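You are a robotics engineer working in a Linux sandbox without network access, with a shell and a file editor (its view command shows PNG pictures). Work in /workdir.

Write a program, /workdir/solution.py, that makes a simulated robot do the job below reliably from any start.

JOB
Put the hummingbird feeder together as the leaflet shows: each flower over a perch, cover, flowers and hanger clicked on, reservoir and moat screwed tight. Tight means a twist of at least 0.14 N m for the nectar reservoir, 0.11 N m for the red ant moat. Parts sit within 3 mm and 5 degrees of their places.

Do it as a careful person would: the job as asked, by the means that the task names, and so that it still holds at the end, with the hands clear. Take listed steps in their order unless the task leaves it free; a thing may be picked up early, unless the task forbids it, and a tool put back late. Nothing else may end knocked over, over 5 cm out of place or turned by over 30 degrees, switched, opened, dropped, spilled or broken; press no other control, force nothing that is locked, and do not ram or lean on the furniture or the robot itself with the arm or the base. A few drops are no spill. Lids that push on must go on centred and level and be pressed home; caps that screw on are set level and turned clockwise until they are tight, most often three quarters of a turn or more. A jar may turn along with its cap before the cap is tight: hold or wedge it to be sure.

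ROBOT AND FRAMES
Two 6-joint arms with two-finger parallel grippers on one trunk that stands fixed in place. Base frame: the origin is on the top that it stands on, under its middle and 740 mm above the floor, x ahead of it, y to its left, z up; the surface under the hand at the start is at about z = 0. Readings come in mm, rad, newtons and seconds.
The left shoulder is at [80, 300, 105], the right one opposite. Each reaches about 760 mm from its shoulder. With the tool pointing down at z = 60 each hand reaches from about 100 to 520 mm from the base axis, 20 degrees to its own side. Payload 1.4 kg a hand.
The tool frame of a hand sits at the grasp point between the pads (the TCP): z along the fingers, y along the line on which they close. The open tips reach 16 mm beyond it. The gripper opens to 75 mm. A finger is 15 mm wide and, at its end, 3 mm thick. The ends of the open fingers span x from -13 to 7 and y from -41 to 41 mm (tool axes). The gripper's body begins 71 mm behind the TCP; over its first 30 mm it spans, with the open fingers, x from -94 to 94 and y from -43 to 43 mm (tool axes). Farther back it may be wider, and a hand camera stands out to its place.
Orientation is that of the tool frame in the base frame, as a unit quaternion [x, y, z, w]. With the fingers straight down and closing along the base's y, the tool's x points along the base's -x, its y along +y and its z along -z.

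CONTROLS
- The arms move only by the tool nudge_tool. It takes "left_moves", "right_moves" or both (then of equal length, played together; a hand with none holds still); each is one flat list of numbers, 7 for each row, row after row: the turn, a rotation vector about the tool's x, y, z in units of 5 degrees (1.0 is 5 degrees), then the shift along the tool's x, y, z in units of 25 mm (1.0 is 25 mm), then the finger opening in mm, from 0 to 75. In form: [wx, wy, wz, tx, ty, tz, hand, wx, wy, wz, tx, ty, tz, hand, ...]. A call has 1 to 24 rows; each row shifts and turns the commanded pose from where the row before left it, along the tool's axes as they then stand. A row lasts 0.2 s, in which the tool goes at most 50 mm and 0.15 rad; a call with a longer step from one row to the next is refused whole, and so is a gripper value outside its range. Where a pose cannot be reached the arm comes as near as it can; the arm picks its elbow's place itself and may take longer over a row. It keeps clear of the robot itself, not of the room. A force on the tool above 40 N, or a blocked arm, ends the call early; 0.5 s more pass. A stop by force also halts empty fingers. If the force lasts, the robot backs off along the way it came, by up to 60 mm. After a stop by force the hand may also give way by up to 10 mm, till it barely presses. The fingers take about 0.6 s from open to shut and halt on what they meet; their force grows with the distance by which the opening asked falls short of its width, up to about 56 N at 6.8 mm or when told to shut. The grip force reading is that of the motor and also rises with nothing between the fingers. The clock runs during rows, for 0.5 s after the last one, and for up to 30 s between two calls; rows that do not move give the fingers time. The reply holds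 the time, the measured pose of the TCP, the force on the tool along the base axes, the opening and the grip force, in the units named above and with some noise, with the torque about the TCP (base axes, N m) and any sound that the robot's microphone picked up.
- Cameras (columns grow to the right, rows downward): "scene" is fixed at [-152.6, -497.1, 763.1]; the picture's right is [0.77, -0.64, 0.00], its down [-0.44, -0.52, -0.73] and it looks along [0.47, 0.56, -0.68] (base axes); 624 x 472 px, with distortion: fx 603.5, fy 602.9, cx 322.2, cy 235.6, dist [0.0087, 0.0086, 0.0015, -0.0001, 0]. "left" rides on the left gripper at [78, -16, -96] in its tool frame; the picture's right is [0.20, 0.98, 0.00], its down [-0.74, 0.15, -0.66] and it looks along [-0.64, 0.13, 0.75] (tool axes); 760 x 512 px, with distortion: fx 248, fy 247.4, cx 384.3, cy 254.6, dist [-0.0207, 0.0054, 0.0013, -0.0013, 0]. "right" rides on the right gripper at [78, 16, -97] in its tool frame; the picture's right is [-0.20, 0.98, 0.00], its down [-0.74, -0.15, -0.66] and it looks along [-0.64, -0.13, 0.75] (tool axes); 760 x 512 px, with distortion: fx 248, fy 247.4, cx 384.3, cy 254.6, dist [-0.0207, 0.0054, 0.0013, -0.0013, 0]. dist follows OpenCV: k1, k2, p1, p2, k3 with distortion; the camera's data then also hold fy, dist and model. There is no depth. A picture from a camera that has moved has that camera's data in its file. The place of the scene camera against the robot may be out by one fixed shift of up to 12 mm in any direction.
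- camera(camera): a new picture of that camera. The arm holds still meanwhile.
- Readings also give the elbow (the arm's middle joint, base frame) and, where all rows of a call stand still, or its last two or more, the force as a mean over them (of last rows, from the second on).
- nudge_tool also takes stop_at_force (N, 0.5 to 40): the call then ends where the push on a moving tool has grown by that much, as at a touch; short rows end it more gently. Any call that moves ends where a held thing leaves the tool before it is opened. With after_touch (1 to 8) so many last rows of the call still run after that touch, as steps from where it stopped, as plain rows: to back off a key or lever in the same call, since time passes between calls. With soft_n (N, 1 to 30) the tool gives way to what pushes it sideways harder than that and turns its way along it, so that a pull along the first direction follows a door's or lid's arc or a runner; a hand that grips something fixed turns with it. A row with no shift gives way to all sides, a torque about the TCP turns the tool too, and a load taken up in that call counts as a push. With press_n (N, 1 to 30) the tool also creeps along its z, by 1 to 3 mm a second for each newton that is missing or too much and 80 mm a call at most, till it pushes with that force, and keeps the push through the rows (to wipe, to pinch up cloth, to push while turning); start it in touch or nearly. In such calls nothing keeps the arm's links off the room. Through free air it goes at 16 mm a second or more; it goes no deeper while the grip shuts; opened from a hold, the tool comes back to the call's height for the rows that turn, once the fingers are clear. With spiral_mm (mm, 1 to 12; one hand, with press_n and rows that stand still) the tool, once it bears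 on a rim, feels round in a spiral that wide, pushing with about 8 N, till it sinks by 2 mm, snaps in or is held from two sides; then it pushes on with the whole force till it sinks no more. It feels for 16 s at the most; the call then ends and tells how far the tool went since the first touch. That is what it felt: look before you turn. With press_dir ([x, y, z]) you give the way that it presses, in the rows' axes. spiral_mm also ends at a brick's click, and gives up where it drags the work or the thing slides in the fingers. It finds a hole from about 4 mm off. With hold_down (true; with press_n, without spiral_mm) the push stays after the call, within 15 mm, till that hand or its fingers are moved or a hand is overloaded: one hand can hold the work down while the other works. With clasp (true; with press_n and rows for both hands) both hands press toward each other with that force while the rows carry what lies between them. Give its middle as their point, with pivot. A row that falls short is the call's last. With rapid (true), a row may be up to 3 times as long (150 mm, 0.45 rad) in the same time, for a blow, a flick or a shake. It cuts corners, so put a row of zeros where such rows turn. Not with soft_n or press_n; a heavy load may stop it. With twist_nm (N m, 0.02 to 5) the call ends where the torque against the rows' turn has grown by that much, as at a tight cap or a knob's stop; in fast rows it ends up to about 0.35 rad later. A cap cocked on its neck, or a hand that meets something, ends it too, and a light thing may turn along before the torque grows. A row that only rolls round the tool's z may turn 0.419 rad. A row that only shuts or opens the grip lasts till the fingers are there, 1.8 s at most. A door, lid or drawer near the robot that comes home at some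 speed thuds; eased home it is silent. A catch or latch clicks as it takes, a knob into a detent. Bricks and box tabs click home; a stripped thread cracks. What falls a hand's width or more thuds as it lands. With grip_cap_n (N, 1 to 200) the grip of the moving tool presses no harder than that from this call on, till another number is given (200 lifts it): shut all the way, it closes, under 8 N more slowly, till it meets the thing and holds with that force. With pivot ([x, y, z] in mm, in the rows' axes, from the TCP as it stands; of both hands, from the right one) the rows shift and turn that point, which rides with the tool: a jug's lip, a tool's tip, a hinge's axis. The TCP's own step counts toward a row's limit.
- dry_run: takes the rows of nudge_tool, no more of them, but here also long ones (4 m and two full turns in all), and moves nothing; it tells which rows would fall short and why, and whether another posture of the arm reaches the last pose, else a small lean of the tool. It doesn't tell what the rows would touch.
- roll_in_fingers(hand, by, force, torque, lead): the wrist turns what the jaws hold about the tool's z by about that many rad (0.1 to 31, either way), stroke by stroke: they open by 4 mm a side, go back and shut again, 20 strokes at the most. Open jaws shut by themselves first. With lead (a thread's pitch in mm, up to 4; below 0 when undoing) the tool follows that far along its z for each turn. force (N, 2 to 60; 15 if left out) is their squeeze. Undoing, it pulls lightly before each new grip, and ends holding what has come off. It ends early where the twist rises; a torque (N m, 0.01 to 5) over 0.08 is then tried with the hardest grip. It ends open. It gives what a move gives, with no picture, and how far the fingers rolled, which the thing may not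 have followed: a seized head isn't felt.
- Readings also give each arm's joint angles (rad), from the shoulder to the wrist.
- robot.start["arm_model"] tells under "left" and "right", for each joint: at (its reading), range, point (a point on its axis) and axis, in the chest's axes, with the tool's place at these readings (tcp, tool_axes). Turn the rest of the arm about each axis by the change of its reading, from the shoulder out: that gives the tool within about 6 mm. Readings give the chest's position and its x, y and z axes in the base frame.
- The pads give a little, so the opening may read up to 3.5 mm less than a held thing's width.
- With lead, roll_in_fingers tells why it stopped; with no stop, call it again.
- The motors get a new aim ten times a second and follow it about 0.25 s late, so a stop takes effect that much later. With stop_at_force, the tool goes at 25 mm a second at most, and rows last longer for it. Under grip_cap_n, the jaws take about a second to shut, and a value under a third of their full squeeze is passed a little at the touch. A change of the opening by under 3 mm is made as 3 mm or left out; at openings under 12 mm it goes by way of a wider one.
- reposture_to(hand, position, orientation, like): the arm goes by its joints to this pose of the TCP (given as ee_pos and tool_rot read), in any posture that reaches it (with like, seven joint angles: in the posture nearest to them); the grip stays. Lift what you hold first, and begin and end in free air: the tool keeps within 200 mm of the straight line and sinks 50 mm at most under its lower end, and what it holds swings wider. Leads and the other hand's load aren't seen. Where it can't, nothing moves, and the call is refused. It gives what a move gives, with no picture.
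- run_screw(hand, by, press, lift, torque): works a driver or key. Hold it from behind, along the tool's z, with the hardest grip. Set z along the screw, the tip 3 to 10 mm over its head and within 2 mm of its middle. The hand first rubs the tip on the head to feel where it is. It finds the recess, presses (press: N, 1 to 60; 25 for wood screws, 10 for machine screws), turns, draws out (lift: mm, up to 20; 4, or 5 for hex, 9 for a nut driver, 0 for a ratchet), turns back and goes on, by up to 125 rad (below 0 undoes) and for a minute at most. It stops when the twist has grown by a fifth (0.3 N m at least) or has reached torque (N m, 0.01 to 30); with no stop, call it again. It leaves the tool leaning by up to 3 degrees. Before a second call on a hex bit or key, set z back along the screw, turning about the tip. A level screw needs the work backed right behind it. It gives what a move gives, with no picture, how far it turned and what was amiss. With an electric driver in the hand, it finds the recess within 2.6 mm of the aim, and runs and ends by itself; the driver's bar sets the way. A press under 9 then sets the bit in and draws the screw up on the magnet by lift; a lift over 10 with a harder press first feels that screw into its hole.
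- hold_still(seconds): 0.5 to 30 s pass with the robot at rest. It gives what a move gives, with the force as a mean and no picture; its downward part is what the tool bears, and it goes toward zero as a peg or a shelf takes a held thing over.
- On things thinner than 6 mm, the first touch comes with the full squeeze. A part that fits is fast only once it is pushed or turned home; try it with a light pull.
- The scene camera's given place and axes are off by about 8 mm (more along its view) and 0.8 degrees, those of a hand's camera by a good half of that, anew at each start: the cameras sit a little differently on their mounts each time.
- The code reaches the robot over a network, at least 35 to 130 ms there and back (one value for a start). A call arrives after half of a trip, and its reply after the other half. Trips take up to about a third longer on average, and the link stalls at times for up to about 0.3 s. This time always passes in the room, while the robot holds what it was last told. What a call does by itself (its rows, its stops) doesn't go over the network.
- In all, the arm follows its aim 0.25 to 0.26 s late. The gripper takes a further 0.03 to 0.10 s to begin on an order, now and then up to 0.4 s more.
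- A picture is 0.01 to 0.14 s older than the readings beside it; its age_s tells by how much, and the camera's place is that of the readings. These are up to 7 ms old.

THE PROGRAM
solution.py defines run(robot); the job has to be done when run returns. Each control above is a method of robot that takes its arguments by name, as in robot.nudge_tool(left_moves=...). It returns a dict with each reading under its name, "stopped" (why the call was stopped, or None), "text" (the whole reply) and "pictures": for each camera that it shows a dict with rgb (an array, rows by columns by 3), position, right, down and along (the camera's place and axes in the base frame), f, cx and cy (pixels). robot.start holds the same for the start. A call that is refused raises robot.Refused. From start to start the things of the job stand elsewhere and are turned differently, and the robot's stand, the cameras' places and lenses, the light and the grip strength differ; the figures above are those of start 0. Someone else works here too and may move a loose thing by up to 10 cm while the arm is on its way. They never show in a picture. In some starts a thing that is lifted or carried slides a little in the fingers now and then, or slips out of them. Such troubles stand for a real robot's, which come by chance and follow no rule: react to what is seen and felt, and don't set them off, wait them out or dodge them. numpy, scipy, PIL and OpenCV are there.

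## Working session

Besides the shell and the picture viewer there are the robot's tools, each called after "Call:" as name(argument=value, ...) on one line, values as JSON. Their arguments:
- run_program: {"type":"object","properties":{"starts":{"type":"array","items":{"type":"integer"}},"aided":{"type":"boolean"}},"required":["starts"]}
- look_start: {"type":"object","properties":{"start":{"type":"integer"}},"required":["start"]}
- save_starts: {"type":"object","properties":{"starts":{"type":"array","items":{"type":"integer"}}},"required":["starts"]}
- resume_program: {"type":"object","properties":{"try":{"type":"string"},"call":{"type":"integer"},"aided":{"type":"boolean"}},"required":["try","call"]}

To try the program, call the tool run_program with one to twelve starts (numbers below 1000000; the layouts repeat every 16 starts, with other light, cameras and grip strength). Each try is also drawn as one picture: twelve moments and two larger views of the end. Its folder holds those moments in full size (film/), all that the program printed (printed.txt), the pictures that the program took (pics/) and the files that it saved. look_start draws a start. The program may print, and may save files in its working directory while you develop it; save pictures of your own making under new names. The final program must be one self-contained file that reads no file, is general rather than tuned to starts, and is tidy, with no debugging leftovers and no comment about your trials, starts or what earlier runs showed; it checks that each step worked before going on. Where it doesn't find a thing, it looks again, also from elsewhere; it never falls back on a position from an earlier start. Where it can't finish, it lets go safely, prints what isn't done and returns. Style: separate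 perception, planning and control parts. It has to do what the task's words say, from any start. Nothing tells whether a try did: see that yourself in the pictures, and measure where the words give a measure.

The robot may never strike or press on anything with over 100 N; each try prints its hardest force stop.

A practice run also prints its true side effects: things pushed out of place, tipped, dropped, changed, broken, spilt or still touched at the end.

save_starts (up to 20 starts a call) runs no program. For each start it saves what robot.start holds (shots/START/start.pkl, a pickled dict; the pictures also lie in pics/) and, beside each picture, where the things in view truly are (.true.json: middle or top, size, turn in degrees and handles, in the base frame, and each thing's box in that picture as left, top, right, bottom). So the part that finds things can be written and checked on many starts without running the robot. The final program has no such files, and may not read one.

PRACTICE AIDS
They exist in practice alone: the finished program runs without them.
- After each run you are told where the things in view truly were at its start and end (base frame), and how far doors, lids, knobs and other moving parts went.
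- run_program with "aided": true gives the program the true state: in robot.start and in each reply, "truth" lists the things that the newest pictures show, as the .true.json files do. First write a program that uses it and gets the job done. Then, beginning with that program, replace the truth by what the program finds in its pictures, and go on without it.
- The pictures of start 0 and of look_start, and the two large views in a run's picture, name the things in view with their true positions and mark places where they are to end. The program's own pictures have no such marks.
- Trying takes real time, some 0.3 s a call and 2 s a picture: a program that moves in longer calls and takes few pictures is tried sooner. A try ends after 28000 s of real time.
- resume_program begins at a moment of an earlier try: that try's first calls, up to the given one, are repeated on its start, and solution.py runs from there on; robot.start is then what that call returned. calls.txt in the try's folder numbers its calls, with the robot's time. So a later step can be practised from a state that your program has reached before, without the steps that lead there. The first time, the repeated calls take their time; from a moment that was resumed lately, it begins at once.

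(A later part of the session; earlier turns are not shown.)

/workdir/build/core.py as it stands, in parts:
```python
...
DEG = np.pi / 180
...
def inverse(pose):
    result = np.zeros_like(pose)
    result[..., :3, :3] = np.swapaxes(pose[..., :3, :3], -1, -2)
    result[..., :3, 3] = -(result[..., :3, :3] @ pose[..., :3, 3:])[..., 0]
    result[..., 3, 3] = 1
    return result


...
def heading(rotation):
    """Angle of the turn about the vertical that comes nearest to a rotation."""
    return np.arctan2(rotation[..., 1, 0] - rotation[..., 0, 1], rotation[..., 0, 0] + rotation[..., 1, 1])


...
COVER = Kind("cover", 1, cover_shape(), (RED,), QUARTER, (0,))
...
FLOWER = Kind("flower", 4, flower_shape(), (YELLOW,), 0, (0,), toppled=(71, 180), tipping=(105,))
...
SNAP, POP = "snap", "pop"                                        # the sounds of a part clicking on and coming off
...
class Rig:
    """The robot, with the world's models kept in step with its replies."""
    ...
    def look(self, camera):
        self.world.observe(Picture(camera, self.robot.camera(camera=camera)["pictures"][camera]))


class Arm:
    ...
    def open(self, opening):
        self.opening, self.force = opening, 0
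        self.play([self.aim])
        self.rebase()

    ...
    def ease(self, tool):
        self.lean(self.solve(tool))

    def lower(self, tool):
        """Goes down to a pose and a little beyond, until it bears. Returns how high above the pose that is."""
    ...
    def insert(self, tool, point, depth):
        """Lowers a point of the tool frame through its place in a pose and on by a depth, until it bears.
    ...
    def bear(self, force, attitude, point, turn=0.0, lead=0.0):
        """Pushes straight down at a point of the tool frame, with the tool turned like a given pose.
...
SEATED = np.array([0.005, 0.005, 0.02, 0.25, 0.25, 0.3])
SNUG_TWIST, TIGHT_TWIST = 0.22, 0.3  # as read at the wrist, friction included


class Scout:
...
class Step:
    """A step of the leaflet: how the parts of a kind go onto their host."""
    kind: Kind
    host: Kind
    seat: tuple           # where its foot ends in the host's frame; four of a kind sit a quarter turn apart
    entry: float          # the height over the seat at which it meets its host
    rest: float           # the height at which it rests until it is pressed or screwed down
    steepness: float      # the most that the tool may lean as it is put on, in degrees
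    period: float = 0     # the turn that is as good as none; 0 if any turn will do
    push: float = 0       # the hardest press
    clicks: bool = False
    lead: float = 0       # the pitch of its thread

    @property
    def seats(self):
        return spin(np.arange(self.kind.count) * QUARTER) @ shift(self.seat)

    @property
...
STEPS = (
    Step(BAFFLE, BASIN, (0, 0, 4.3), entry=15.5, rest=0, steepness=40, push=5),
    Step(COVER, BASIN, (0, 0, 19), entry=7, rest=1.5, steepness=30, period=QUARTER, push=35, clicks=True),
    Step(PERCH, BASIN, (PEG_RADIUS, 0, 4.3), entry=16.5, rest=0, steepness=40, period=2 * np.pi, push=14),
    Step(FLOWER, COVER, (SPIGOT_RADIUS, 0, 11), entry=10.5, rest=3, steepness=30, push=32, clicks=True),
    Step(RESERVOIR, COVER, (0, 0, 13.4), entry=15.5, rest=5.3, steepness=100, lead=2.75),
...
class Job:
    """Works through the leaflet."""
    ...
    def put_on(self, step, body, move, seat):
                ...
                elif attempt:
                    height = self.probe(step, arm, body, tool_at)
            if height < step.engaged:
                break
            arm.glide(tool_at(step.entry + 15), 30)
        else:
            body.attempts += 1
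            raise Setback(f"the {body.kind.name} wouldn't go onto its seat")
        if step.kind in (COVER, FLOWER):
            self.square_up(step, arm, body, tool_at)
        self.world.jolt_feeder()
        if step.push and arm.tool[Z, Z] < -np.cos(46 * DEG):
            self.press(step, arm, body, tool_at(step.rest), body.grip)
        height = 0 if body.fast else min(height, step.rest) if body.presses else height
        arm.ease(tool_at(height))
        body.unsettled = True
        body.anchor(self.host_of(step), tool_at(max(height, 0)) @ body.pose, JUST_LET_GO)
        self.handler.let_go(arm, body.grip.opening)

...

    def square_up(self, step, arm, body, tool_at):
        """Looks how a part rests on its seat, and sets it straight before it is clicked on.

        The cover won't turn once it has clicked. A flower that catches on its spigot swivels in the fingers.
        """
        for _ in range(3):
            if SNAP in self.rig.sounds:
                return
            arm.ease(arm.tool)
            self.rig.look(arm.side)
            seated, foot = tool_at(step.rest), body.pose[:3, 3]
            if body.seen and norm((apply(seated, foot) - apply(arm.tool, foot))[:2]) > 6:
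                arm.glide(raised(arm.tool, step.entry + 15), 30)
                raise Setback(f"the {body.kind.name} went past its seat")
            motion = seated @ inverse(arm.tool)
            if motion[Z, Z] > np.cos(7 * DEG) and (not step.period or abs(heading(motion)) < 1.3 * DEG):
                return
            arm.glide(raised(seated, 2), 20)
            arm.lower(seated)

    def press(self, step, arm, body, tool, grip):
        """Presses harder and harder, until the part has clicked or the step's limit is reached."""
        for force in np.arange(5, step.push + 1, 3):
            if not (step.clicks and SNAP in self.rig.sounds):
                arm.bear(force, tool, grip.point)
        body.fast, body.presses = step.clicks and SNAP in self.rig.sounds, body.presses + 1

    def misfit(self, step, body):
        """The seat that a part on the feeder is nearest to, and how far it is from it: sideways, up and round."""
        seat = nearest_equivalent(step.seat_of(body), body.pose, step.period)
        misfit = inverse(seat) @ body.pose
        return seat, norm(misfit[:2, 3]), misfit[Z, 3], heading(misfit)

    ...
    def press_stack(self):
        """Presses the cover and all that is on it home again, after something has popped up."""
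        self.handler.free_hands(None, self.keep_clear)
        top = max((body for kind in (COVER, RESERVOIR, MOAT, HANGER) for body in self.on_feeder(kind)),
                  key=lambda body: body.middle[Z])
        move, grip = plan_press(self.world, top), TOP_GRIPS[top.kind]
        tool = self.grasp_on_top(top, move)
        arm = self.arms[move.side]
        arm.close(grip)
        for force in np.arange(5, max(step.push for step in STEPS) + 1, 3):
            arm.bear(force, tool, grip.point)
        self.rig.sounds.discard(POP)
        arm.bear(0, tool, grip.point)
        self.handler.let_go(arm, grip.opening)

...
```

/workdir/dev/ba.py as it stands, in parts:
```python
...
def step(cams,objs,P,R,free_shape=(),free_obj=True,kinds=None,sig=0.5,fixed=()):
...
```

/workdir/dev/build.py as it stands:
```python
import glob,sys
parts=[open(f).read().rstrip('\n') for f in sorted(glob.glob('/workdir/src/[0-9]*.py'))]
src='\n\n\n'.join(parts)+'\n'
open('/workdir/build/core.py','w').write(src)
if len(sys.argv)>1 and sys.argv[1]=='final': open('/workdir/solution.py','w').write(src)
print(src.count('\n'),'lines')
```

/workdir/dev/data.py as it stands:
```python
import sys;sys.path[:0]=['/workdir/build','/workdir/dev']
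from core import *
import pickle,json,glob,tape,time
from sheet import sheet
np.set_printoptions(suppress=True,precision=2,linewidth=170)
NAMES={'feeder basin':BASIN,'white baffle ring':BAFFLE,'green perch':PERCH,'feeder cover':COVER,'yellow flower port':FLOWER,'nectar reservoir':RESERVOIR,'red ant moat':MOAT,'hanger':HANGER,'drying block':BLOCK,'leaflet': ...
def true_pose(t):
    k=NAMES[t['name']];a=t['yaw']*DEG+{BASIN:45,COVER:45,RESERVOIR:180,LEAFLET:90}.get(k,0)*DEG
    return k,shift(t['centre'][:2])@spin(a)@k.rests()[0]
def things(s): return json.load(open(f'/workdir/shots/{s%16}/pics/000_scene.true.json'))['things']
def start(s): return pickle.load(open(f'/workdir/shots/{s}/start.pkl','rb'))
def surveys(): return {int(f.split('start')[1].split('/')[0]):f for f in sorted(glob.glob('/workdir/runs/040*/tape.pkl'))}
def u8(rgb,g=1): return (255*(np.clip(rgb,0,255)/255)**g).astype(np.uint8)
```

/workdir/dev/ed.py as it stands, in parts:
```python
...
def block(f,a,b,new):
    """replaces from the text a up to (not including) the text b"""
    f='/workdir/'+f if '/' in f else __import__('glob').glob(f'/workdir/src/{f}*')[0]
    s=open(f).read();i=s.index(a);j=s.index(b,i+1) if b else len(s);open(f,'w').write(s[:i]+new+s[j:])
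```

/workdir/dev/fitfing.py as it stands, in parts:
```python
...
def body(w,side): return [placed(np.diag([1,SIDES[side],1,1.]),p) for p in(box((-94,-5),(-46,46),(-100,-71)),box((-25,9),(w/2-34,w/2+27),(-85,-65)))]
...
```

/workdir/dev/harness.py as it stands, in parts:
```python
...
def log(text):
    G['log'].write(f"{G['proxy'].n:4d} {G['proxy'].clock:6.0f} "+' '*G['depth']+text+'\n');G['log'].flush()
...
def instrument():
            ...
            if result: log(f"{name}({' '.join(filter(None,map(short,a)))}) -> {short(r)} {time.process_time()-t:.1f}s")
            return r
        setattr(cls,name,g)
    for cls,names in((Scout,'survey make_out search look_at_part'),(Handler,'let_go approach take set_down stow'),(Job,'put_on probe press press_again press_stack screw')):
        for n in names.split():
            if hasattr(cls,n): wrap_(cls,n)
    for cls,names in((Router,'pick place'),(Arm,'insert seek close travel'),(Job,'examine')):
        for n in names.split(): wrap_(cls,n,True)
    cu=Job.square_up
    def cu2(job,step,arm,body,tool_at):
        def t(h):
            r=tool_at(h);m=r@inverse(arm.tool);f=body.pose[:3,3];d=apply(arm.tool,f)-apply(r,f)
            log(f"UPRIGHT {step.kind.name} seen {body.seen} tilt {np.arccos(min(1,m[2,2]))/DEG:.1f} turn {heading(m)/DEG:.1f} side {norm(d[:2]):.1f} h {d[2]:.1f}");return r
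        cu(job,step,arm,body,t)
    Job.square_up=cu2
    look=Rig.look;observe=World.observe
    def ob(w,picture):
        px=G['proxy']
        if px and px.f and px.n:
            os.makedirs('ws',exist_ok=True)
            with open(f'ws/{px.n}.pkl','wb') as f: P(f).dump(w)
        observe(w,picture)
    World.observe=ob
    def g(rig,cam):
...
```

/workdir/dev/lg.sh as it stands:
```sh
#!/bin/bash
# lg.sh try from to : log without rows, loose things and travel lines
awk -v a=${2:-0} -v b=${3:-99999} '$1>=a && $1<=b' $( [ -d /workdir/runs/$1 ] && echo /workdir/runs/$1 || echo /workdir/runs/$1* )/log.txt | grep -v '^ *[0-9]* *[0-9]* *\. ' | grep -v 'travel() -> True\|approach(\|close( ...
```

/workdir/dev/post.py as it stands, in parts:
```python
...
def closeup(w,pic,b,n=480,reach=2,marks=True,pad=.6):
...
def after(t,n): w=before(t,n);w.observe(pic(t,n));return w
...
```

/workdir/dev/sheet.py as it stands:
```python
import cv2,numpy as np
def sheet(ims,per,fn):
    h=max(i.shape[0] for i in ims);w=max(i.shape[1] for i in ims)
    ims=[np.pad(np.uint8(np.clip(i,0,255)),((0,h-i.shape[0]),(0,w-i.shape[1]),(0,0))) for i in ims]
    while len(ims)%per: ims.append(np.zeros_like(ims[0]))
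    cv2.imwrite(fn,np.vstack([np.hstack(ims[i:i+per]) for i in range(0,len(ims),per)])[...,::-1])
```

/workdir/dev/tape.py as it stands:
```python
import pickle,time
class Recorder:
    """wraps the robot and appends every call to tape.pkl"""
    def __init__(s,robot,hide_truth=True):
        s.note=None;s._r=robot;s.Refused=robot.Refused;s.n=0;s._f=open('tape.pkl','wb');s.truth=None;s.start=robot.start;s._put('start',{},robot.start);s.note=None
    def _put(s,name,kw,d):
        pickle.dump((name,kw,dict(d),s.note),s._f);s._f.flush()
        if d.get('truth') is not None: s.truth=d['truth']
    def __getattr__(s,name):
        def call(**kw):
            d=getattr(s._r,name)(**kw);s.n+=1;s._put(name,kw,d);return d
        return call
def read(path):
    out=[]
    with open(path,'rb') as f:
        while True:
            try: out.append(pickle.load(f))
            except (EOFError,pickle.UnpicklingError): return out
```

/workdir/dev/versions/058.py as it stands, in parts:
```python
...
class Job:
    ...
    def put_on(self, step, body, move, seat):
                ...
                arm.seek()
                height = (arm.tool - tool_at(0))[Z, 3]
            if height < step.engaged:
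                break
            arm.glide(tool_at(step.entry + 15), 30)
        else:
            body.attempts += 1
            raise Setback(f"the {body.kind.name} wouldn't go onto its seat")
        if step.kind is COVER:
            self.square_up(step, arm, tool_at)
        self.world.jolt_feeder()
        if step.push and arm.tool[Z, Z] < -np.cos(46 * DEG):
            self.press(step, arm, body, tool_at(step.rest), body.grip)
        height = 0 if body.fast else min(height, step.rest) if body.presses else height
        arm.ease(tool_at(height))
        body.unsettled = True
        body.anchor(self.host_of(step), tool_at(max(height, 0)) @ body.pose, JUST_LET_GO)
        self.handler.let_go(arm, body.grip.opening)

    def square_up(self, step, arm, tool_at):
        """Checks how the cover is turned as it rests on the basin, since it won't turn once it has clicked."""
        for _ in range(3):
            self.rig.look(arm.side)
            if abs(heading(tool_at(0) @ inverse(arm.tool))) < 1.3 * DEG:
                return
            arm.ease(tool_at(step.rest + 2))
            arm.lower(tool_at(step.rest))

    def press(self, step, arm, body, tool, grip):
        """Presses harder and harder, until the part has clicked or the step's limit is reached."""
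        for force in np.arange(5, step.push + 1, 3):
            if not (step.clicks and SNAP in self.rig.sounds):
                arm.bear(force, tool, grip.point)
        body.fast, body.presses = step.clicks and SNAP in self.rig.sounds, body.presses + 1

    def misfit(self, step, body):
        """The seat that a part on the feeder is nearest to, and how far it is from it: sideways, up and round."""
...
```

```bash
cd /workdir; cat dev/post.py | head -70; python3 - <<'E'
import glob,re,collections
c=collections.Counter()
for f in glob.glob('/workdir/runs/05[4679]*/log.txt'):
    L=open(f).read().split('\n')
    for i,l in enumerate(L):
        if 'press(flower' in l:
            for k in range(1,12):
                if ' . ' not in L[i+k]: c['none']+=1;break
                if 'snap' in L[i+k]: c[2+3*k]+=1;break
print(sorted(c.items(),key=str))
E
```

```text
"""offline: replays a recorded try from a checkpoint with the current code's perception"""
import sys;sys.path[:0]=['/workdir/dev']
import harness as H
from harness import *
import tape
from sheet import sheet
def u8(rgb,g=1): return (255*(np.clip(rgb,0,255)/255)**g).astype(np.uint8)
def rundir(t): return glob.glob(f'/workdir/runs/{t}*')[0] if '_' not in t or not os.path.isdir(f'/workdir/runs/{t}') else f'/workdir/runs/{t}'
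@lru_cache(maxsize=2)
def calls(t): return {e[3]:e for e in tape.read(rundir(t)+'/tape.pkl')}
class Stop(BaseException): pass
class Player:
    class Refused(Exception): pass
    def __init__(s,t,n,end): s.c=calls(t);s.n=n;s.end=end;s.start=s.c[min(s.c)][2] if n==min(s.c) else dict(s.c[n][2],pictures={})
    def shut(s,kw): return [(k,kw[k][-1]==0) for k in kw if k.endswith('moves')]
    def __getattr__(s,name):
        def call(**kw):
            if s.n>=s.end or s.n+1 not in s.c: raise Stop
            if name=='camera':
                while s.c[s.n+1][0]!='camera':
                    s.n+=1;s.last=s.c[s.n][2]
                    for side,m in s.job.world.arms.items(): m.move_to(read_joints(side,s.last));m.width=s.last[side+'_grip_width']
                    if s.n>=s.end or s.n+1 not in s.c: raise Stop
                if s.c[s.n+1][1]!=kw: print('DIVERGED at',s.n);raise Stop
            elif s.c[s.n+1][0]!=name or (s.shut(kw)!=s.shut(s.c[s.n+1][1]) and 0):
                G['proxy'].n=s.n-1;return dict(s.last,heard=None)
            if name!='camera':
                k=s.n+1
                while k in s.c and s.c[k][0]==name and s.shut(kw)!=s.shut(s.c[k][1]): k+=1
                if k not in s.c or s.c[k][0]!=name: G['proxy'].n=s.n-1;return dict(s.last,heard=None)
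                s.n=k-1
            s.n+=1;G['proxy'].n=s.n-1;e=s.c[s.n]
            if name!='camera': s.last=e[2]
            return e[2]
        return call
_ins=[]
def play(t,end,hook=None,verbose=False,first=None):
    """runs the job on the tape from the last checkpoint before `first or end` up to call `end`"""
    cks={int(os.path.basename(f).split('_')[0]):f for f in glob.glob(rundir(t)+'/ck/*.pkl')}
    n=max(k for k in cks if k<=(end-1 if first is None else first))
    G['log']=sys.stdout if verbose else open(os.devnull,'w');G['hook']=hook
    if not _ins: instrument();_ins.append(1)
    pl=Player(t,n,end);px=G['proxy']=Proxy(pl,n,record=False);pl.last=calls(t)[max(k for k in calls(t) if k<=n and calls(t)[k][0]!='camera')][2]
    job=pl.job=load_job(cks[n],px) if n else Job(px);job.rig.reply=pl.last
    core.print=lambda *a:log('PRINT '+' '.join(map(str,a)))
    try: job.run()
    except Stop: pass
    return job
def pic(t,n): e=calls(t)[n];c=e[1]['camera'];return Picture(c,e[2]['pictures'][c])
def truth(t,n): return calls(t)[n][2].get('truth')
def draw(w,pic,scale=1):
    v=w.view(pic);im=u8(cv2.resize(pic.rgb,None,fx=scale,fy=scale,interpolation=cv2.INTER_CUBIC),.75)
    for i,(sh,pose) in enumerate(v.solids[:-4]):
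        o=trace(pic,v.solids,i);b=v.bodies[i] if i<len(v.bodies) else None
        col=(255,255,0) if b is None else (0,255,255) if b.seen else (0,0,255) if b.confirmed else (255,0,255)
        for u in pic.pixels(apply(pose,o.points)): cv2.circle(im,tuple((((u+.5)*scale-.5)*16).astype(int).tolist()),9,col,-1,cv2.LINE_AA,4)
    return im
def closeup(w,pic,b,n=480,reach=2,marks=True,pad=.6):
    v=w.view(pic);solids,kinds,i=v.solids,v.kinds,v.bodies.index(b)
    sh,P=solids[i];u=pic.pixels(apply(P,sh.vertices)).clip(0,pic.size);c=(u.min(0)+u.max(0))/2;h=(u.max(0)-u.min(0)).max()*pad+3;k=n/2/h
    im=u8(cv2.warpAffine(pic.rgb,np.array([[k,0,n/2-k*c[0]],[0,k,n/2-k*c[1]]]),(n,n),flags=cv2.INTER_CUBIC))
    o,con=visible_outline(v,solids,i,kinds)
    if len(o)>2 and marks:
        X_=apply(P,o.points);off,st=find_edges(pic,pic.pixels(X_),o.normals,con,reach);on=edge_equations(pic,P,o,con,reach)[2]
        for u,nn,f,s_,ok,out in zip(pic.pixels(X_),o.normals,off,st,on,con.any(1)):
            a=tuple((((u-c)*k+n/2)*16).astype(int).tolist());e=tuple((((u+nn*f-c)*k+n/2)*16).astype(int).tolist())
            col=((0,255,0) if out else (0,200,255)) if ok else (255,0,0) if s_>2 else (0,0,255)
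            cv2.circle(im,a,16,col,-1,cv2.LINE_AA,4);cv2.line(im,a,e,col,1,cv2.LINE_AA,4)
    return np.ascontiguousarray(im[::-1,::-1]) if pic.camera!='scene' else im
def before(t,n): return load_job(f'{rundir(t)}/ws/{n}.pkl',None)
[('none', 6), (11, 46), (14, 63), (17, 12), (20, 1), (5, 5), (8, 2)]
```

```bash
cd /workdir; dev/pp <<'E'
ims=[]
for n in (282,324,381,413,502):
    w=after('071_start83',n);b=[b for b in w.bodies if isinstance(b.parent,ArmModel)][0]
    ims.append(closeup(w,pic('071_start83',n),b,300,marks=False,pad=.9))
for n in (282,324,381,413,502):
    w=after('071_start83',n);b=[b for b in w.bodies if isinstance(b.parent,ArmModel)][0]
    ims.append(closeup(w,pic('071_start83',n),b,300,pad=.9))
sheet(ims,5,'/tmp/sheet.png')
E
grep -c "press(flower" runs/05[4679]*/log.txt | grep -v ":4" | tr '\n' ' '; grep -A12 "press(flower" runs/05[4679]*/log.txt | grep -c "" 
```

```text
runs/056_start59/log.txt:3 runs/057_start67/log.txt:5 1903
```

View /tmp/sheet.png

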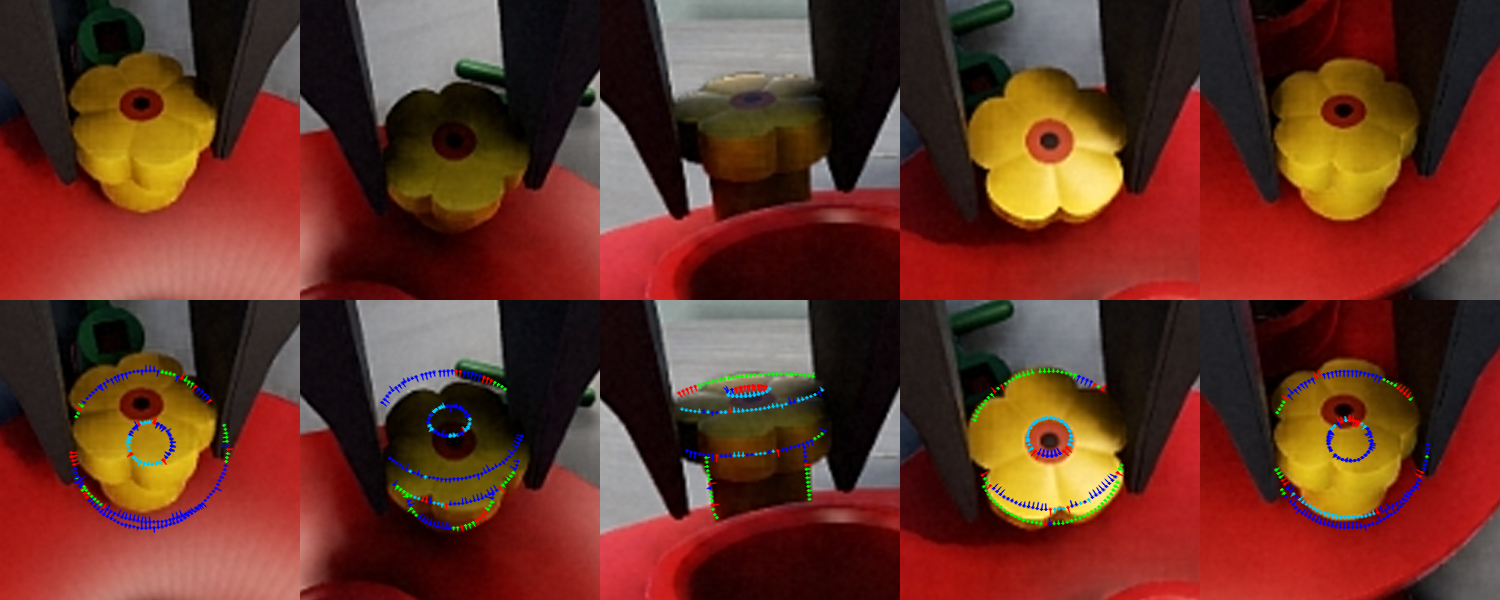

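```bash
cd /workdir; python3 - <<'E'
import sys; sys.path.insert(0,'/workdir/dev'); from ed import *
sub('80','''        if step.kind in (COVER, FLOWER):
            self.square_up(step, arm, body, tool_at)
''','''        if step.kind is COVER:
            self.square_up(step, arm, tool_at)
''')
block('80','    def square_up','    def misfit','''    def square_up(self, step, arm, tool_at):
        """Checks how the cover is turned as it rests on the basin, since it won't turn once it has clicked."""
        for _ in range(3):
            self.rig.look(arm.side)
            if abs(heading(tool_at(0) @ inverse(arm.tool))) < 1.3 * DEG:
                return
            arm.ease(tool_at(step.rest + 2))
            arm.lower(tool_at(step.rest))

    def press(self, step, arm, body, tool, grip):
        """Presses harder and harder, until the part has clicked or a limit is reached that rises from try to try."""
        for force in np.arange(5, min(step.push + 6 * body.presses, HARDEST_PRESS) + 1, 3):
            if not (step.clicks and SNAP in self.rig.sounds):
                arm.bear(force, tool, grip.point)
        body.fast, body.presses = step.clicks and SNAP in self.rig.sounds, body.presses + 1

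''')
sub('80','max(step.push for step in STEPS) + 1','HARDEST_PRESS + 1')
sub('80','''# as read at the wrist, friction included
''','''# as read at the wrist, friction included
HARDEST_PRESS = 35
''')
sub('80','push: float = 0       # the hardest press','push: float = 0       # how hard it is pressed at the first try')
sub('80','steepness=30, push=32, clicks=True','steepness=30, push=20, clicks=True')
s=open('/workdir/dev/harness.py').read()
i=s.index("    cu=Job.square_up");j=s.index("    look=Rig.look")
open('/workdir/dev/harness.py','w').write(s[:i]+s[j:])
E
python3 dev/build.py; awk 'length>120' build/core.py; echo '{"setbacks":8}' > dev/limit.json; bash dev/lg.sh 071_start83 282 304 | cut -c1-160; grep "pick()" runs/071_start83/log.txt | sed -n '/^ 439/p' | head -3; OMP_NUM_THREADS=1 python3 dev/mock.py 0,3 | cut -c1-300
```

```text
3135 lines
282 LOOK right floH-[-2.4 2.6 1.7] 
282 EXP truth [317.0, -51.0, 46.0] tilt 24
282 UPRIGHT flower seen False tilt 3.1 turn 0.4 side 0.9 h 3.9
282 press(flower flower@[312 -49 48])
296 LOOK right floF!~ 
296 == CK a flower
296 make_out(flower@[309 -44 44])
298 LOOK right floF!~ 
300 LOOK right floF!~ 
302 LOOK right floF!~ 
302 SETBACK the flower is no longer on the feeder
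302 PRINT Trying again: the flower is no longer on the feeder.
302 == CK a flower
302 pick() -> [right tilt30 at[174 -402 25] c0.4 b[] gNone] 
302 pick() -> [right tilt10 at[250 -305 26] c0.0 b[] gNone] 
302 pick() -> [right tilt20 at[476 -23 25] c0.2 b[] gNone] 
302 pick() -> [right tilt10 at[250 -305 26] c0.0 b[] gNone] 
 439    923 pick() -> [right tilt35 at[ 424. -140.   27.] c12.9 b[] gNone] 1.2s
L0 90s calls 524 pics 126 sim 1206s worst (np.float64(11.1), 388, 'right') site [270.  10.] {'travel': 63, 'pick': 19, 'place': 1}
   STOW res:Rnan vR0 bas:L0 vL0 baf:L20 >L20 cov:L0 >L0 per:L0 >L0 per:R28 >R28 per:L30 vL30 per:L10 >L10 per:R36 vR36 per:R0 >R0 flo:L0 >L0 flo:R0 >R0 flo:L10 >L10 flo:R10 >R10 res:R22 >R74 topL20 moa:R28 >R28 topL28 han:R17 >R84 topR28
L3 107s calls 538 pics 130 sim 1231s worst (np.float64(8.4), 508, 'left') site [280. -15.] {'travel': 79, 'pick': 18, 'place': 3}
   bas:R0 vR0 baf:R10 >R10 cov:L0 >L0 per:R20 >R20 per:L30 >L30 per:R0 vR0 per:R0 >R0 per:L20 vL20 per:L0 >L0 flo:R0 >R0 flo:R10 >R10 flo:R20 >R20 flo:R30 >R30 res:R15 vR0 res:R32 >R58 topR20 moa:R43 >R43 topR32 han:R15 vR15 han:L33 >L68 topL28/workdir/dev/mock.py:60: RuntimeWarning: invalid value encountered in arccos
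  tilt=lambda m:f'{m.side[0].upper()}{np.arccos(-m.tool[2,2])/DEG:.0f}'
```

```bash
cd /workdir; grep -h "examine.*False" runs/0[456]*/log.txt -H | cut -c1-120 | head -20; cp build/core.py dev/versions/072_core.py
```

```text
runs/042_start0/log.txt: 585   1134 examine(baffle baffle@[268.  14.  16.]) -> False 0.0s
runs/050_start9/log.txt: 687   1447 examine(hanger hanger@[326.  73. 229.]) -> False 0.0s
runs/052_start18/log.txt: 195    420 examine(perch perch@[364. 130.  16.]) -> False 0.0s
```

Call:
run_program(starts=[90,91,92,93,94,95,97,99,101,103], aided=true)

```text
start 90: the program ran to its end; ended at 1491 s after 691 calls; force stops 0; side effects: none; picture: runs/072_start90/film.png
truly, at the start (base frame, mm): feeder basin middle [240.0, 62.0, 13.0], turned 75.0 degrees; white baffle ring middle [218.0, 221.0, 9.0], turned -111.0 degrees; green perch middle [231.0, 385.0, 10.0], turned 123.0 degrees; green perch middle [35.0, 125.0, 10.0], turned -9.0 degrees; green perch middle [99.0, 50.0, 10.0], turned 2.0 degrees; green perch middle [508.0, -284.0, 10.0], turned -134.0 degrees; feeder cover middle [414.0, 318.0, 15.0], turned -1.0 degrees; yellow flower port middle [406.0, -5.0, 11.0], turned -14.0 degrees; yellow flower port middle [325.0, -392.0, 11.0], turned 78.0 degrees; yellow flower port middle [227.0, -83.0, 11.0], turned -159.0 degrees; yellow flower port middle [189.0, -332.0, 11.0], turned -126.0 degrees; nectar reservoir middle [460.0, 110.0, 29.0], turned 167.0 degrees; red ant moat middle [297.0, -271.0, 20.0], turned -36.0 degrees; hanger middle [284.0, -166.0, 8.0], turned 142.0 degrees; drying block middle [410.0, -150.0, 13.0], turned -90.0 degrees; leaflet middle [614.0, 20.0, 133.0], turned -90.0 degrees
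truly, at the end (base frame, mm): feeder basin middle [289.0, 39.0, 13.0], turned -17.0 degrees; green perch middle [336.0, -47.0, 14.0], turned -62.0 degrees; green perch middle [203.0, -8.0, 14.0], turned -152.0 degrees; green perch middle [374.0, 86.0, 14.0], turned 28.0 degrees; feeder cover middle [289.0, 39.0, 34.0], turned 164.0 degrees; yellow flower port middle [332.0, 63.0, 41.0], turned -79.0 degrees; yellow flower port middle [312.0, -4.0, 41.0], turned 52.0 degrees; drying block middle [410.0, -150.0, 13.0], turned -90.0 degrees
[77] the cover slipped out of the fingers. [688] The feeder is put together. 
calls 691 pics 138 clock 1491 real 1670 cpu 231

start 91: the program ran to its end; ended at 726 s after 354 calls; force stops 0; side effects: none; picture: runs/072_start91/film.png
truly, at the start (base frame, mm): feeder basin middle [369.0, 10.0, 13.0], turned -28.0 degrees; white baffle ring middle [136.0, -48.0, 9.0], turned -1.0 degrees; green perch middle [292.0, -274.0, 10.0], turned -11.0 degrees; green perch middle [195.0, 101.0, 10.0], turned 140.0 degrees; green perch middle [651.0, -447.0, 10.0], turned -18.0 degrees; green perch middle [397.0, -372.0, 10.0], turned -35.0 degrees; feeder cover middle [310.0, 235.0, 15.0], turned -127.0 degrees; yellow flower port middle [238.0, -95.0, 11.0], turned 41.0 degrees; yellow flower port middle [400.0, -250.0, 11.0], turned -39.0 degrees; yellow flower port middle [760.0, -203.0, 11.0], turned -137.0 degrees; yellow flower port middle [558.0, -518.0, 11.0], turned -69.0 degrees; nectar reservoir middle [541.0, -329.0, 29.0], turned -169.0 degrees; red ant moat middle [731.0, -283.0, 20.0], turned 36.0 degrees; hanger middle [416.0, -154.0, 8.0], turned -40.0 degrees; drying block middle [608.0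, -170.0, 13.0], turned -45.0 degrees; leaflet middle [631.0, 87.0, 133.0], turned -46.0 degrees
truly, at the end (base frame, mm): feeder basin middle [309.0, 14.0, 13.0], turned 1.0 degrees; white baffle ring middle [309.0, 13.0, 13.0], turned -84.0 degrees; green perch middle [379.0, -55.0, 14.0], turned -44.0 degrees; green perch middle [239.0, 82.0, 14.0], turned 136.0 degrees; green perch middle [241.0, -56.0, 14.0], turned -134.0 degrees; green perch middle [377.0, 84.0, 14.0], turned 46.0 degrees; feeder cover middle [309.0, 14.0, 34.0], turned 91.0 degrees; yellow flower port middle [343.0, 49.0, 42.0], turned -5.0 degrees; yellow flower port middle [344.0, -21.0, 41.0], turned 104.0 degrees; yellow flower port middle [767.0, -210.0, 12.0], turned -140.0 degrees; yellow flower port middle [274.0, 48.0, 41.0], turned 151.0 degrees; nectar reservoir middle [541.0, -329.0, 29.0], turned -169.0 degrees; red ant moat middle [731.0, -283.0, 20.0], turned 36.0 degrees; hanger middle [416.0, -154.0, 8.0], turned -40.0 degrees; drying block middle [608.0, -170.0, 13.0], turned -45.0 degrees; leaflet middle [631.0, 87.0, 133.0], turned -46.0 degrees
[351] the fingers missed the flower. [354] no way to move the flower. [354] no way to move the flower. [354] no way to move the flower. [354] no way to move the flower. [354] no way to move the flower. [354] no way to move the flower. [354] no way to move the flower. ENOUGH
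calls 354 pics 83 clock 726 real 931 cpu 157

start 92: the program ran to its end; ended at 1567 s after 665 calls; force stops 0; side effects: none; picture: runs/072_start92/film.png
truly, at the start (base frame, mm): feeder basin middle [425.0, -122.0, 13.0], turned -86.0 degrees; white baffle ring middle [173.0, 80.0, 9.0], turned -18.0 degrees; green perch middle [182.0, -45.0, 10.0], turned 74.0 degrees; green perch middle [142.0, -346.0, 10.0], turned -75.0 degrees; green perch middle [342.0, -545.0, 10.0], turned 38.0 degrees; feeder cover middle [403.0, 150.0, 15.0], turned -58.0 degrees; yellow flower port middle [299.0, -223.0, 11.0], turned -8.0 degrees; yellow flower port middle [272.0, -332.0, 11.0], turned -93.0 degrees; yellow flower port middle [241.0, -255.0, 11.0], turned -164.0 degrees; yellow flower port middle [208.0, -360.0, 11.0], turned -136.0 degrees; nectar reservoir middle [415.0, -357.0, 29.0], turned -115.0 degrees; red ant moat middle [601.0, -412.0, 20.0], turned 47.0 degrees; hanger middle [244.0, -150.0, 8.0], turned 7.0 degrees; drying block middle [394.0, -274.0, 13.0], turned -116.0 degrees; leaflet middle [664.0, -130.0, 133.0], turned -90.0 degrees
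truly, at the end (base frame, mm): feeder basin middle [303.0, -9.0, 13.0], turned -169.0 degrees; white baffle ring middle [304.0, -9.0, 13.0], turned 54.0 degrees; green perch middle [249.0, -90.0, 14.0], turned -124.0 degrees; green perch middle [384.0, -64.0, 14.0], turned -34.0 degrees; green perch middle [222.0, 46.0, 14.0], turned 146.0 degrees; green perch middle [358.0, 72.0, 14.0], turned 56.0 degrees; feeder cover middle [303.0, -9.0, 34.0], turned -169.0 degrees; yellow flower port middle [263.0, 19.0, 41.0], turned -32.0 degrees; yellow flower port middle [331.0, 32.0, 41.0], turned -68.0 degrees; yellow flower port middle [276.0, -50.0, 41.0], turned -83.0 degrees; yellow flower port middle [344.0, -36.0, 41.0], turned 66.0 degrees; nectar reservoir middle [303.0, -9.0, 107.0], turned -142.0 degrees; red ant moat middle [303.0, -9.0, 189.0], turned 23.0 degrees; hanger middle [303.0, -9.0, 229.0], turned -140.0 degrees; drying block middle [394.0, -274.0, 13.0], turned -116.0 degrees; leaflet middle [664.0, -130.0, 133.0], turned -90.0 degrees
[663] The feeder is put together. 
calls 665 pics 129 clock 1566 real 1750 cpu 259

start 93: the program ran to its end; ended at 821 s after 378 calls; force stops 0; side effects: none; picture: runs/072_start93/film.png
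truly, at the start (base frame, mm): feeder basin middle [351.0, 46.0, 13.0], turned -96.0 degrees; white baffle ring middle [187.0, 245.0, 9.0], turned 24.0 degrees; green perch middle [476.0, 120.0, 10.0], turned -170.0 degrees; green perch middle [220.0, 429.0, 10.0], turned 88.0 degrees; green perch middle [508.0, -215.0, 10.0], turned -65.0 degrees; green perch middle [405.0, -208.0, 10.0], turned 65.0 degrees; feeder cover middle [440.0, 310.0, 15.0], turned -70.0 degrees; yellow flower port middle [342.0, -85.0, 11.0], turned 112.0 degrees; yellow flower port middle [316.0, -289.0, 11.0], turned 104.0 degrees; yellow flower port middle [147.0, 34.0, 11.0], turned -170.0 degrees; yellow flower port middle [449.0, -324.0, 11.0], turned 2.0 degrees; nectar reservoir middle [192.0, -160.0, 29.0], turned -46.0 degrees; red ant moat middle [649.0, -223.0, 20.0], turned 108.0 degrees; hanger middle [284.0, 181.0, 8.0], turned -145.0 degrees; drying block middle [460.0, -100.0, 13.0], turned -90.0 degrees; leaflet middle [646.0, 58.0, 133.0], turned -91.0 degrees
truly, at the end (base frame, mm): feeder basin middle [291.0, 25.0, 13.0], turned -91.0 degrees; green perch middle [361.0, 93.0, 14.0], turned 44.0 degrees; green perch middle [221.0, -43.0, 14.0], turned -136.0 degrees; green perch middle [359.0, -45.0, 14.0], turned -46.0 degrees; feeder cover middle [291.0, 25.0, 34.0], turned -91.0 degrees; yellow flower port middle [325.0, -10.0, 41.0], turned -147.0 degrees; yellow flower port middle [256.0, -9.0, 42.0], turned 94.0 degrees; yellow flower port middle [326.0, 60.0, 41.0], turned 118.0 degrees; yellow flower port middle [257.0, 61.0, 41.0], turned 81.0 degrees; nectar reservoir middle [291.0, 25.0, 113.0], turned -157.0 degrees; red ant moat middle [649.0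, -223.0, 20.0], turned 108.0 degrees; hanger middle [284.0, 181.0, 8.0], turned -145.0 degrees; drying block middle [460.0, -100.0, 13.0], turned -90.0 degrees; leaflet middle [646.0, 58.0, 133.0], turned -91.0 degrees
[378] the left arm has no clear path. [378] the left arm has no clear path. [378] the left arm has no clear path. [378] the left arm has no clear path. [378] the left arm has no clear path. [378] the left arm has no clear path. [378] the left arm has no clear path. ENOUGH
calls 378 pics 88 clock 821 real 1186 cpu 290

start 94: the program ran to its end; ended at 1808 s after 773 calls; force stops 0; side effects: none; picture: runs/072_start94/film.png
truly, at the start (base frame, mm): feeder basin middle [376.0, -42.0, 13.0], turned -1.0 degrees; white baffle ring middle [260.0, -197.0, 9.0], turned 39.0 degrees; green perch middle [-29.0, 109.0, 10.0], turned 82.0 degrees; green perch middle [47.0, -90.0, 10.0], turned 147.0 degrees; green perch middle [494.0, -397.0, 10.0], turned 95.0 degrees; green perch middle [314.0, -360.0, 10.0], turned 16.0 degrees; feeder cover middle [189.0, 161.0, 15.0], turned 88.0 degrees; yellow flower port middle [613.0, -383.0, 11.0], turned 22.0 degrees; yellow flower port middle [702.0, -351.0, 11.0], turned 72.0 degrees; yellow flower port middle [350.0, -235.0, 11.0], turned -177.0 degrees; yellow flower port middle [667.0, -245.0, 11.0], turned -138.0 degrees; nectar reservoir middle [368.0, -428.0, 29.0], turned 63.0 degrees; red ant moat middle [729.0, -177.0, 20.0], turned 24.0 degrees; hanger middle [198.0, -109.0, 8.0], turned -123.0 degrees; drying block middle [537.0, -170.0, 13.0], turned -45.0 degrees; leaflet middle [561.0, 95.0, 133.0], turned -45.0 degrees
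truly, at the end (base frame, mm): feeder basin middle [285.0, 17.0, 13.0], turned -130.0 degrees; green perch middle [277.0, 115.0, 14.0], turned 95.0 degrees; green perch middle [293.0, -80.0, 14.0], turned -85.0 degrees; green perch middle [188.0, 9.0, 14.0], turned -175.0 degrees; green perch middle [382.0, 25.0, 14.0], turned 5.0 degrees; feeder cover middle [285.0, 17.0, 34.0], turned -130.0 degrees; yellow flower port middle [281.0, 66.0, 42.0], turned -77.0 degrees; yellow flower port middle [289.0, -32.0, 41.0], turned -166.0 degrees; yellow flower port middle [236.0, 13.0, 41.0], turned -104.0 degrees; yellow flower port middle [334.0, 21.0, 41.0], turned 86.0 degrees; nectar reservoir middle [285.0, 17.0, 107.0], turned 28.0 degrees; red ant moat middle [285.0, 17.0, 189.0], turned -56.0 degrees; hanger middle [285.0, 17.0, 229.0], turned -161.0 degrees; drying block middle [537.0, -170.0, 13.0], turned -45.0 degrees; leaflet middle [561.0, 95.0, 133.0], turned -45.0 degrees
[29] the basin lies otherwise than was thought. [195] the perch or the feeder has shifted. [770] The feeder is put together. 
calls 773 pics 156 clock 1808 real 1964 cpu 337

start 95: the program ran to its end; ended at 1666 s after 728 calls; force stops 0; side effects: none; picture: runs/072_start95/film.png
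truly, at the start (base frame, mm): feeder basin middle [267.0, 96.0, 13.0], turned -41.0 degrees; white baffle ring middle [407.0, 454.0, 9.0], turned 14.0 degrees; green perch middle [142.0, 341.0, 10.0], turned -167.0 degrees; green perch middle [212.0, 365.0, 10.0], turned -64.0 degrees; green perch middle [209.0, -238.0, 10.0], turned 158.0 degrees; green perch middle [476.0, -274.0, 10.0], turned -180.0 degrees; feeder cover middle [455.0, 310.0, 15.0], turned -96.0 degrees; yellow flower port middle [471.0, -192.0, 11.0], turned -86.0 degrees; yellow flower port middle [448.0, 193.0, 11.0], turned -119.0 degrees; yellow flower port middle [203.0, -53.0, 11.0], turned -64.0 degrees; nectar reservoir middle [259.0, -147.0, 29.0], turned 78.0 degrees; red ant moat middle [345.0, -352.0, 20.0], turned 105.0 degrees; hanger middle [238.0, 256.0, 8.0], turned -84.0 degrees; drying block middle [460.0, -100.0, 13.0], turned -90.0 degrees; leaflet middle [668.0, 62.0, 133.0], turned -90.0 degrees
truly, at the end (base frame, mm): feeder basin middle [316.0, 65.0, 13.0], turned -105.0 degrees; green perch middle [400.0, 114.0, 14.0], turned 30.0 degrees; green perch middle [266.0, 150.0, 14.0], turned 120.0 degrees; green perch middle [365.0, -19.0, 14.0], turned -60.0 degrees; green perch middle [231.0, 16.0, 14.0], turned -150.0 degrees; feeder cover middle [316.0, 65.0, 34.0], turned 166.0 degrees; yellow flower port middle [274.0, 40.0, 41.0], turned -168.0 degrees; yellow flower port middle [341.0, 23.0, 41.0], turned -60.0 degrees; yellow flower port middle [358.0, 90.0, 42.0], turned 113.0 degrees; yellow flower port middle [291.0, 107.0, 41.0], turned 5.0 degrees; nectar reservoir middle [316.0, 65.0, 107.0], turned -21.0 degrees; red ant moat middle [316.0, 65.0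, 189.0], turned 173.0 degrees; hanger middle [316.0, 65.0, 229.0], turned -179.0 degrees; drying block middle [460.0, -100.0, 13.0], turned -90.0 degrees
[726] The feeder is put together. 
calls 728 pics 145 clock 1666 real 1790 cpu 281

start 97: the program ran to its end; ended at 1641 s after 718 calls; force stops 0; side effects: none; picture: runs/072_start97/film.png
truly, at the start (base frame, mm): feeder basin middle [371.0, 39.0, 13.0], turned 85.0 degrees; white baffle ring middle [202.0, 350.0, 9.0], turned 52.0 degrees; green perch middle [262.0, 474.0, 10.0], turned 130.0 degrees; green perch middle [197.0, 209.0, 10.0], turned -141.0 degrees; green perch middle [276.0, -252.0, 10.0], turned -179.0 degrees; feeder cover middle [357.0, 274.0, 15.0], turned 6.0 degrees; yellow flower port middle [423.0, 160.0, 11.0], turned -155.0 degrees; yellow flower port middle [115.0, -177.0, 11.0], turned 41.0 degrees; yellow flower port middle [471.0, -306.0, 11.0], turned 128.0 degrees; yellow flower port middle [231.0, 132.0, 11.0], turned 110.0 degrees; nectar reservoir middle [402.0, -343.0, 28.0], turned -103.0 degrees; red ant moat middle [481.0, -220.0, 20.0], turned -100.0 degrees; hanger middle [483.0, 250.0, 8.0], turned -97.0 degrees; drying block middle [460.0, -100.0, 13.0], turned -90.0 degrees; leaflet middle [664.0, 70.0, 133.0], turned -90.0 degrees
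truly, at the end (base frame, mm): feeder basin middle [299.0, 29.0, 13.0], turned -12.0 degrees; white baffle ring middle [299.0, 28.0, 13.0], turned 110.0 degrees; green perch middle [381.0, 83.0, 14.0], turned 33.0 degrees; green perch middle [353.0, -53.0, 14.0], turned -57.0 degrees; green perch middle [246.0, 110.0, 14.0], turned 123.0 degrees; green perch middle [218.0, -25.0, 14.0], turned -147.0 degrees; feeder cover middle [299.0, 29.0, 34.0], turned 168.0 degrees; yellow flower port middle [273.0, 70.0, 41.0], turned -79.0 degrees; yellow flower port middle [341.0, 55.0, 41.0], turned 89.0 degrees; yellow flower port middle [258.0, 2.0, 41.0], turned 96.0 degrees; yellow flower port middle [326.0, -12.0, 41.0], turned -105.0 degrees; nectar reservoir middle [299.0, 29.0, 107.0], turned 128.0 degrees; red ant moat middle [299.0, 29.0, 189.0], turned -82.0 degrees; hanger middle [299.0, 29.0, 229.0], turned -20.0 degrees; drying block middle [460.0, -100.0, 13.0], turned -90.0 degrees
[716] The feeder is put together. 
calls 718 pics 140 clock 1641 real 1750 cpu 257

start 99: the program ran to its end; ended at 1551 s after 701 calls; force stops 0; side effects: none; picture: runs/072_start99/film.png
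truly, at the start (base frame, mm): feeder basin middle [263.0, -73.0, 13.0], turned 61.0 degrees; white baffle ring middle [501.0, -208.0, 9.0], turned 172.0 degrees; green perch middle [224.0, 364.0, 10.0], turned 14.0 degrees; green perch middle [179.0, 188.0, 10.0], turned 50.0 degrees; green perch middle [401.0, -391.0, 10.0], turned 128.0 degrees; green perch middle [309.0, -529.0, 10.0], turned 42.0 degrees; feeder cover middle [407.0, 154.0, 15.0], turned 107.0 degrees; yellow flower port middle [255.0, -304.0, 11.0], turned 51.0 degrees; yellow flower port middle [177.0, -404.0, 11.0], turned 18.0 degrees; yellow flower port middle [314.0, -251.0, 11.0], turned 108.0 degrees; yellow flower port middle [481.0, -19.0, 11.0], turned -14.0 degrees; nectar reservoir middle [489.0, -365.0, 29.0], turned 84.0 degrees; red ant moat middle [623.0, -413.0, 20.0], turned 161.0 degrees; hanger middle [460.0, -89.0, 8.0], turned 117.0 degrees; drying block middle [460.0, -300.0, 13.0], turned -90.0 degrees; leaflet middle [664.0, -130.0, 133.0], turned -90.0 degrees
truly, at the end (base frame, mm): feeder basin middle [259.0, 0.0, 13.0], turned -25.0 degrees; white baffle ring middle [260.0, 0.0, 13.0], turned 115.0 degrees; green perch middle [226.0, 91.0, 14.0], turned 110.0 degrees; green perch middle [293.0, -92.0, 14.0], turned -70.0 degrees; green perch middle [351.0, 33.0, 14.0], turned 20.0 degrees; green perch middle [167.0, -34.0, 14.0], turned -160.0 degrees; feeder cover middle [259.0, 0.0, 34.0], turned -25.0 degrees; yellow flower port middle [305.0, 16.0, 41.0], turned -64.0 degrees; yellow flower port middle [242.0, 46.0, 41.0], turned 77.0 degrees; yellow flower port middle [213.0, -17.0, 41.0], turned -149.0 degrees; yellow flower port middle [276.0, -46.0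, 41.0], turned -85.0 degrees; nectar reservoir middle [259.0, 0.0, 107.0], turned -4.0 degrees; red ant moat middle [259.0, 0.0, 189.0], turned 86.0 degrees; hanger middle [259.0, -1.0, 229.0], turned 90.0 degrees; drying block middle [460.0, -300.0, 13.0], turned -90.0 degrees; leaflet middle [664.0, -130.0, 133.0], turned -90.0 degrees
[672] the hanger lies otherwise than was thought. [699] The feeder is put together. 
calls 701 pics 142 clock 1551 real 1681 cpu 249

start 101: the program ran to its end; ended at 1442 s after 669 calls; force stops 0; side effects: none; picture: runs/072_start101/film.png
truly, at the start (base frame, mm): feeder basin middle [332.0, -14.0, 13.0], turned -94.0 degrees; white baffle ring middle [307.0, 214.0, 9.0], turned 155.0 degrees; green perch middle [495.0, 65.0, 10.0], turned 79.0 degrees; green perch middle [344.0, 437.0, 10.0], turned -78.0 degrees; green perch middle [142.0, -243.0, 10.0], turned -77.0 degrees; green perch middle [259.0, -201.0, 10.0], turned 31.0 degrees; feeder cover middle [497.0, 467.0, 15.0], turned -127.0 degrees; yellow flower port middle [387.0, -356.0, 11.0], turned 127.0 degrees; yellow flower port middle [276.0, -307.0, 11.0], turned -122.0 degrees; yellow flower port middle [497.0, -362.0, 11.0], turned 151.0 degrees; yellow flower port middle [275.0, 115.0, 11.0], turned -108.0 degrees; nectar reservoir middle [452.0, -119.0, 28.0], turned -85.0 degrees; red ant moat middle [584.0, -359.0, 20.0], turned -84.0 degrees; hanger middle [128.0, -62.0, 8.0], turned -92.0 degrees; drying block middle [460.0, -200.0, 13.0], turned -90.0 degrees; leaflet middle [662.0, -18.0, 133.0], turned -91.0 degrees
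truly, at the end (base frame, mm): feeder basin middle [304.0, -9.0, 13.0], turned 157.0 degrees; white baffle ring middle [303.0, -10.0, 13.0], turned 145.0 degrees; green perch middle [340.0, -100.0, 14.0], turned -68.0 degrees; green perch middle [267.0, 81.0, 14.0], turned 112.0 degrees; green perch middle [394.0, 27.0, 14.0], turned 22.0 degrees; green perch middle [213.0, -46.0, 14.0], turned -158.0 degrees; feeder cover middle [304.0, -9.0, 34.0], turned 157.0 degrees; yellow flower port middle [349.0, 9.0, 41.0], turned -61.0 degrees; yellow flower port middle [258.0, -27.0, 41.0], turned -128.0 degrees; yellow flower port middle [285.0, 36.0, 41.0], turned 107.0 degrees; yellow flower port middle [322.0, -55.0, 41.0], turned -78.0 degrees; nectar reservoir middle [304.0, -9.0, 107.0], turned 119.0 degrees; red ant moat middle [304.0, -9.0, 189.0], turned -116.0 degrees; hanger middle [303.0, -9.0, 229.0], turned 0.0 degrees; drying block middle [460.0, -200.0, 13.0], turned -90.0 degrees
[659] the right arm fell short. [667] The feeder is put together. 
calls 669 pics 128 clock 1442 real 1563 cpu 229

start 103: the program ran to its end; ended at 1657 s after 707 calls; force stops 0; side effects: none; picture: runs/072_start103/film.png
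truly, at the start (base frame, mm): feeder basin middle [275.0, 17.0, 13.0], turned -167.0 degrees; white baffle ring middle [102.0, 109.0, 9.0], turned -64.0 degrees; green perch middle [181.0, 258.0, 10.0], turned 146.0 degrees; green perch middle [552.0, 349.0, 10.0], turned -131.0 degrees; green perch middle [210.0, -396.0, 10.0], turned -130.0 degrees; green perch middle [418.0, -94.0, 10.0], turned -76.0 degrees; feeder cover middle [442.0, 209.0, 15.0], turned -95.0 degrees; yellow flower port middle [516.0, -287.0, 11.0], turned -113.0 degrees; yellow flower port middle [208.0, -148.0, 11.0], turned -103.0 degrees; yellow flower port middle [516.0, -345.0, 11.0], turned -176.0 degrees; yellow flower port middle [295.0, -169.0, 11.0], turned -116.0 degrees; nectar reservoir middle [358.0, -300.0, 29.0], turned 66.0 degrees; red ant moat middle [363.0, -175.0, 20.0], turned -46.0 degrees; hanger middle [460.0, 16.0, 8.0], turned -152.0 degrees; drying block middle [460.0, -200.0, 13.0], turned -90.0 degrees; leaflet middle [653.0, -64.0, 133.0], turned -90.0 degrees
truly, at the end (base frame, mm): feeder basin middle [303.0, 18.0, 13.0], turned 103.0 degrees; green perch middle [387.0, -34.0, 14.0], turned -32.0 degrees; green perch middle [220.0, 69.0, 14.0], turned 148.0 degrees; green perch middle [355.0, 101.0, 14.0], turned 58.0 degrees; green perch middle [252.0, -66.0, 14.0], turned -122.0 degrees; feeder cover middle [303.0, 18.0, 34.0], turned 13.0 degrees; yellow flower port middle [262.0, 43.0, 41.0], turned 175.0 degrees; yellow flower port middle [329.0, 59.0, 41.0], turned -2.0 degrees; yellow flower port middle [345.0, -8.0, 41.0], turned 114.0 degrees; yellow flower port middle [278.0, -24.0, 42.0], turned -14.0 degrees; nectar reservoir middle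 [303.0, 18.0, 107.0], turned -55.0 degrees; red ant moat middle [303.0, 18.0, 189.0], turned 50.0 degrees; drying block middle [460.0, -200.0, 13.0], turned -90.0 degrees
[390] the reservoir slipped out of the fingers. [652] the hanger didn't show plainly. [705] The feeder is put together. 
calls 707 pics 137 clock 1657 real 1795 cpu 320
```

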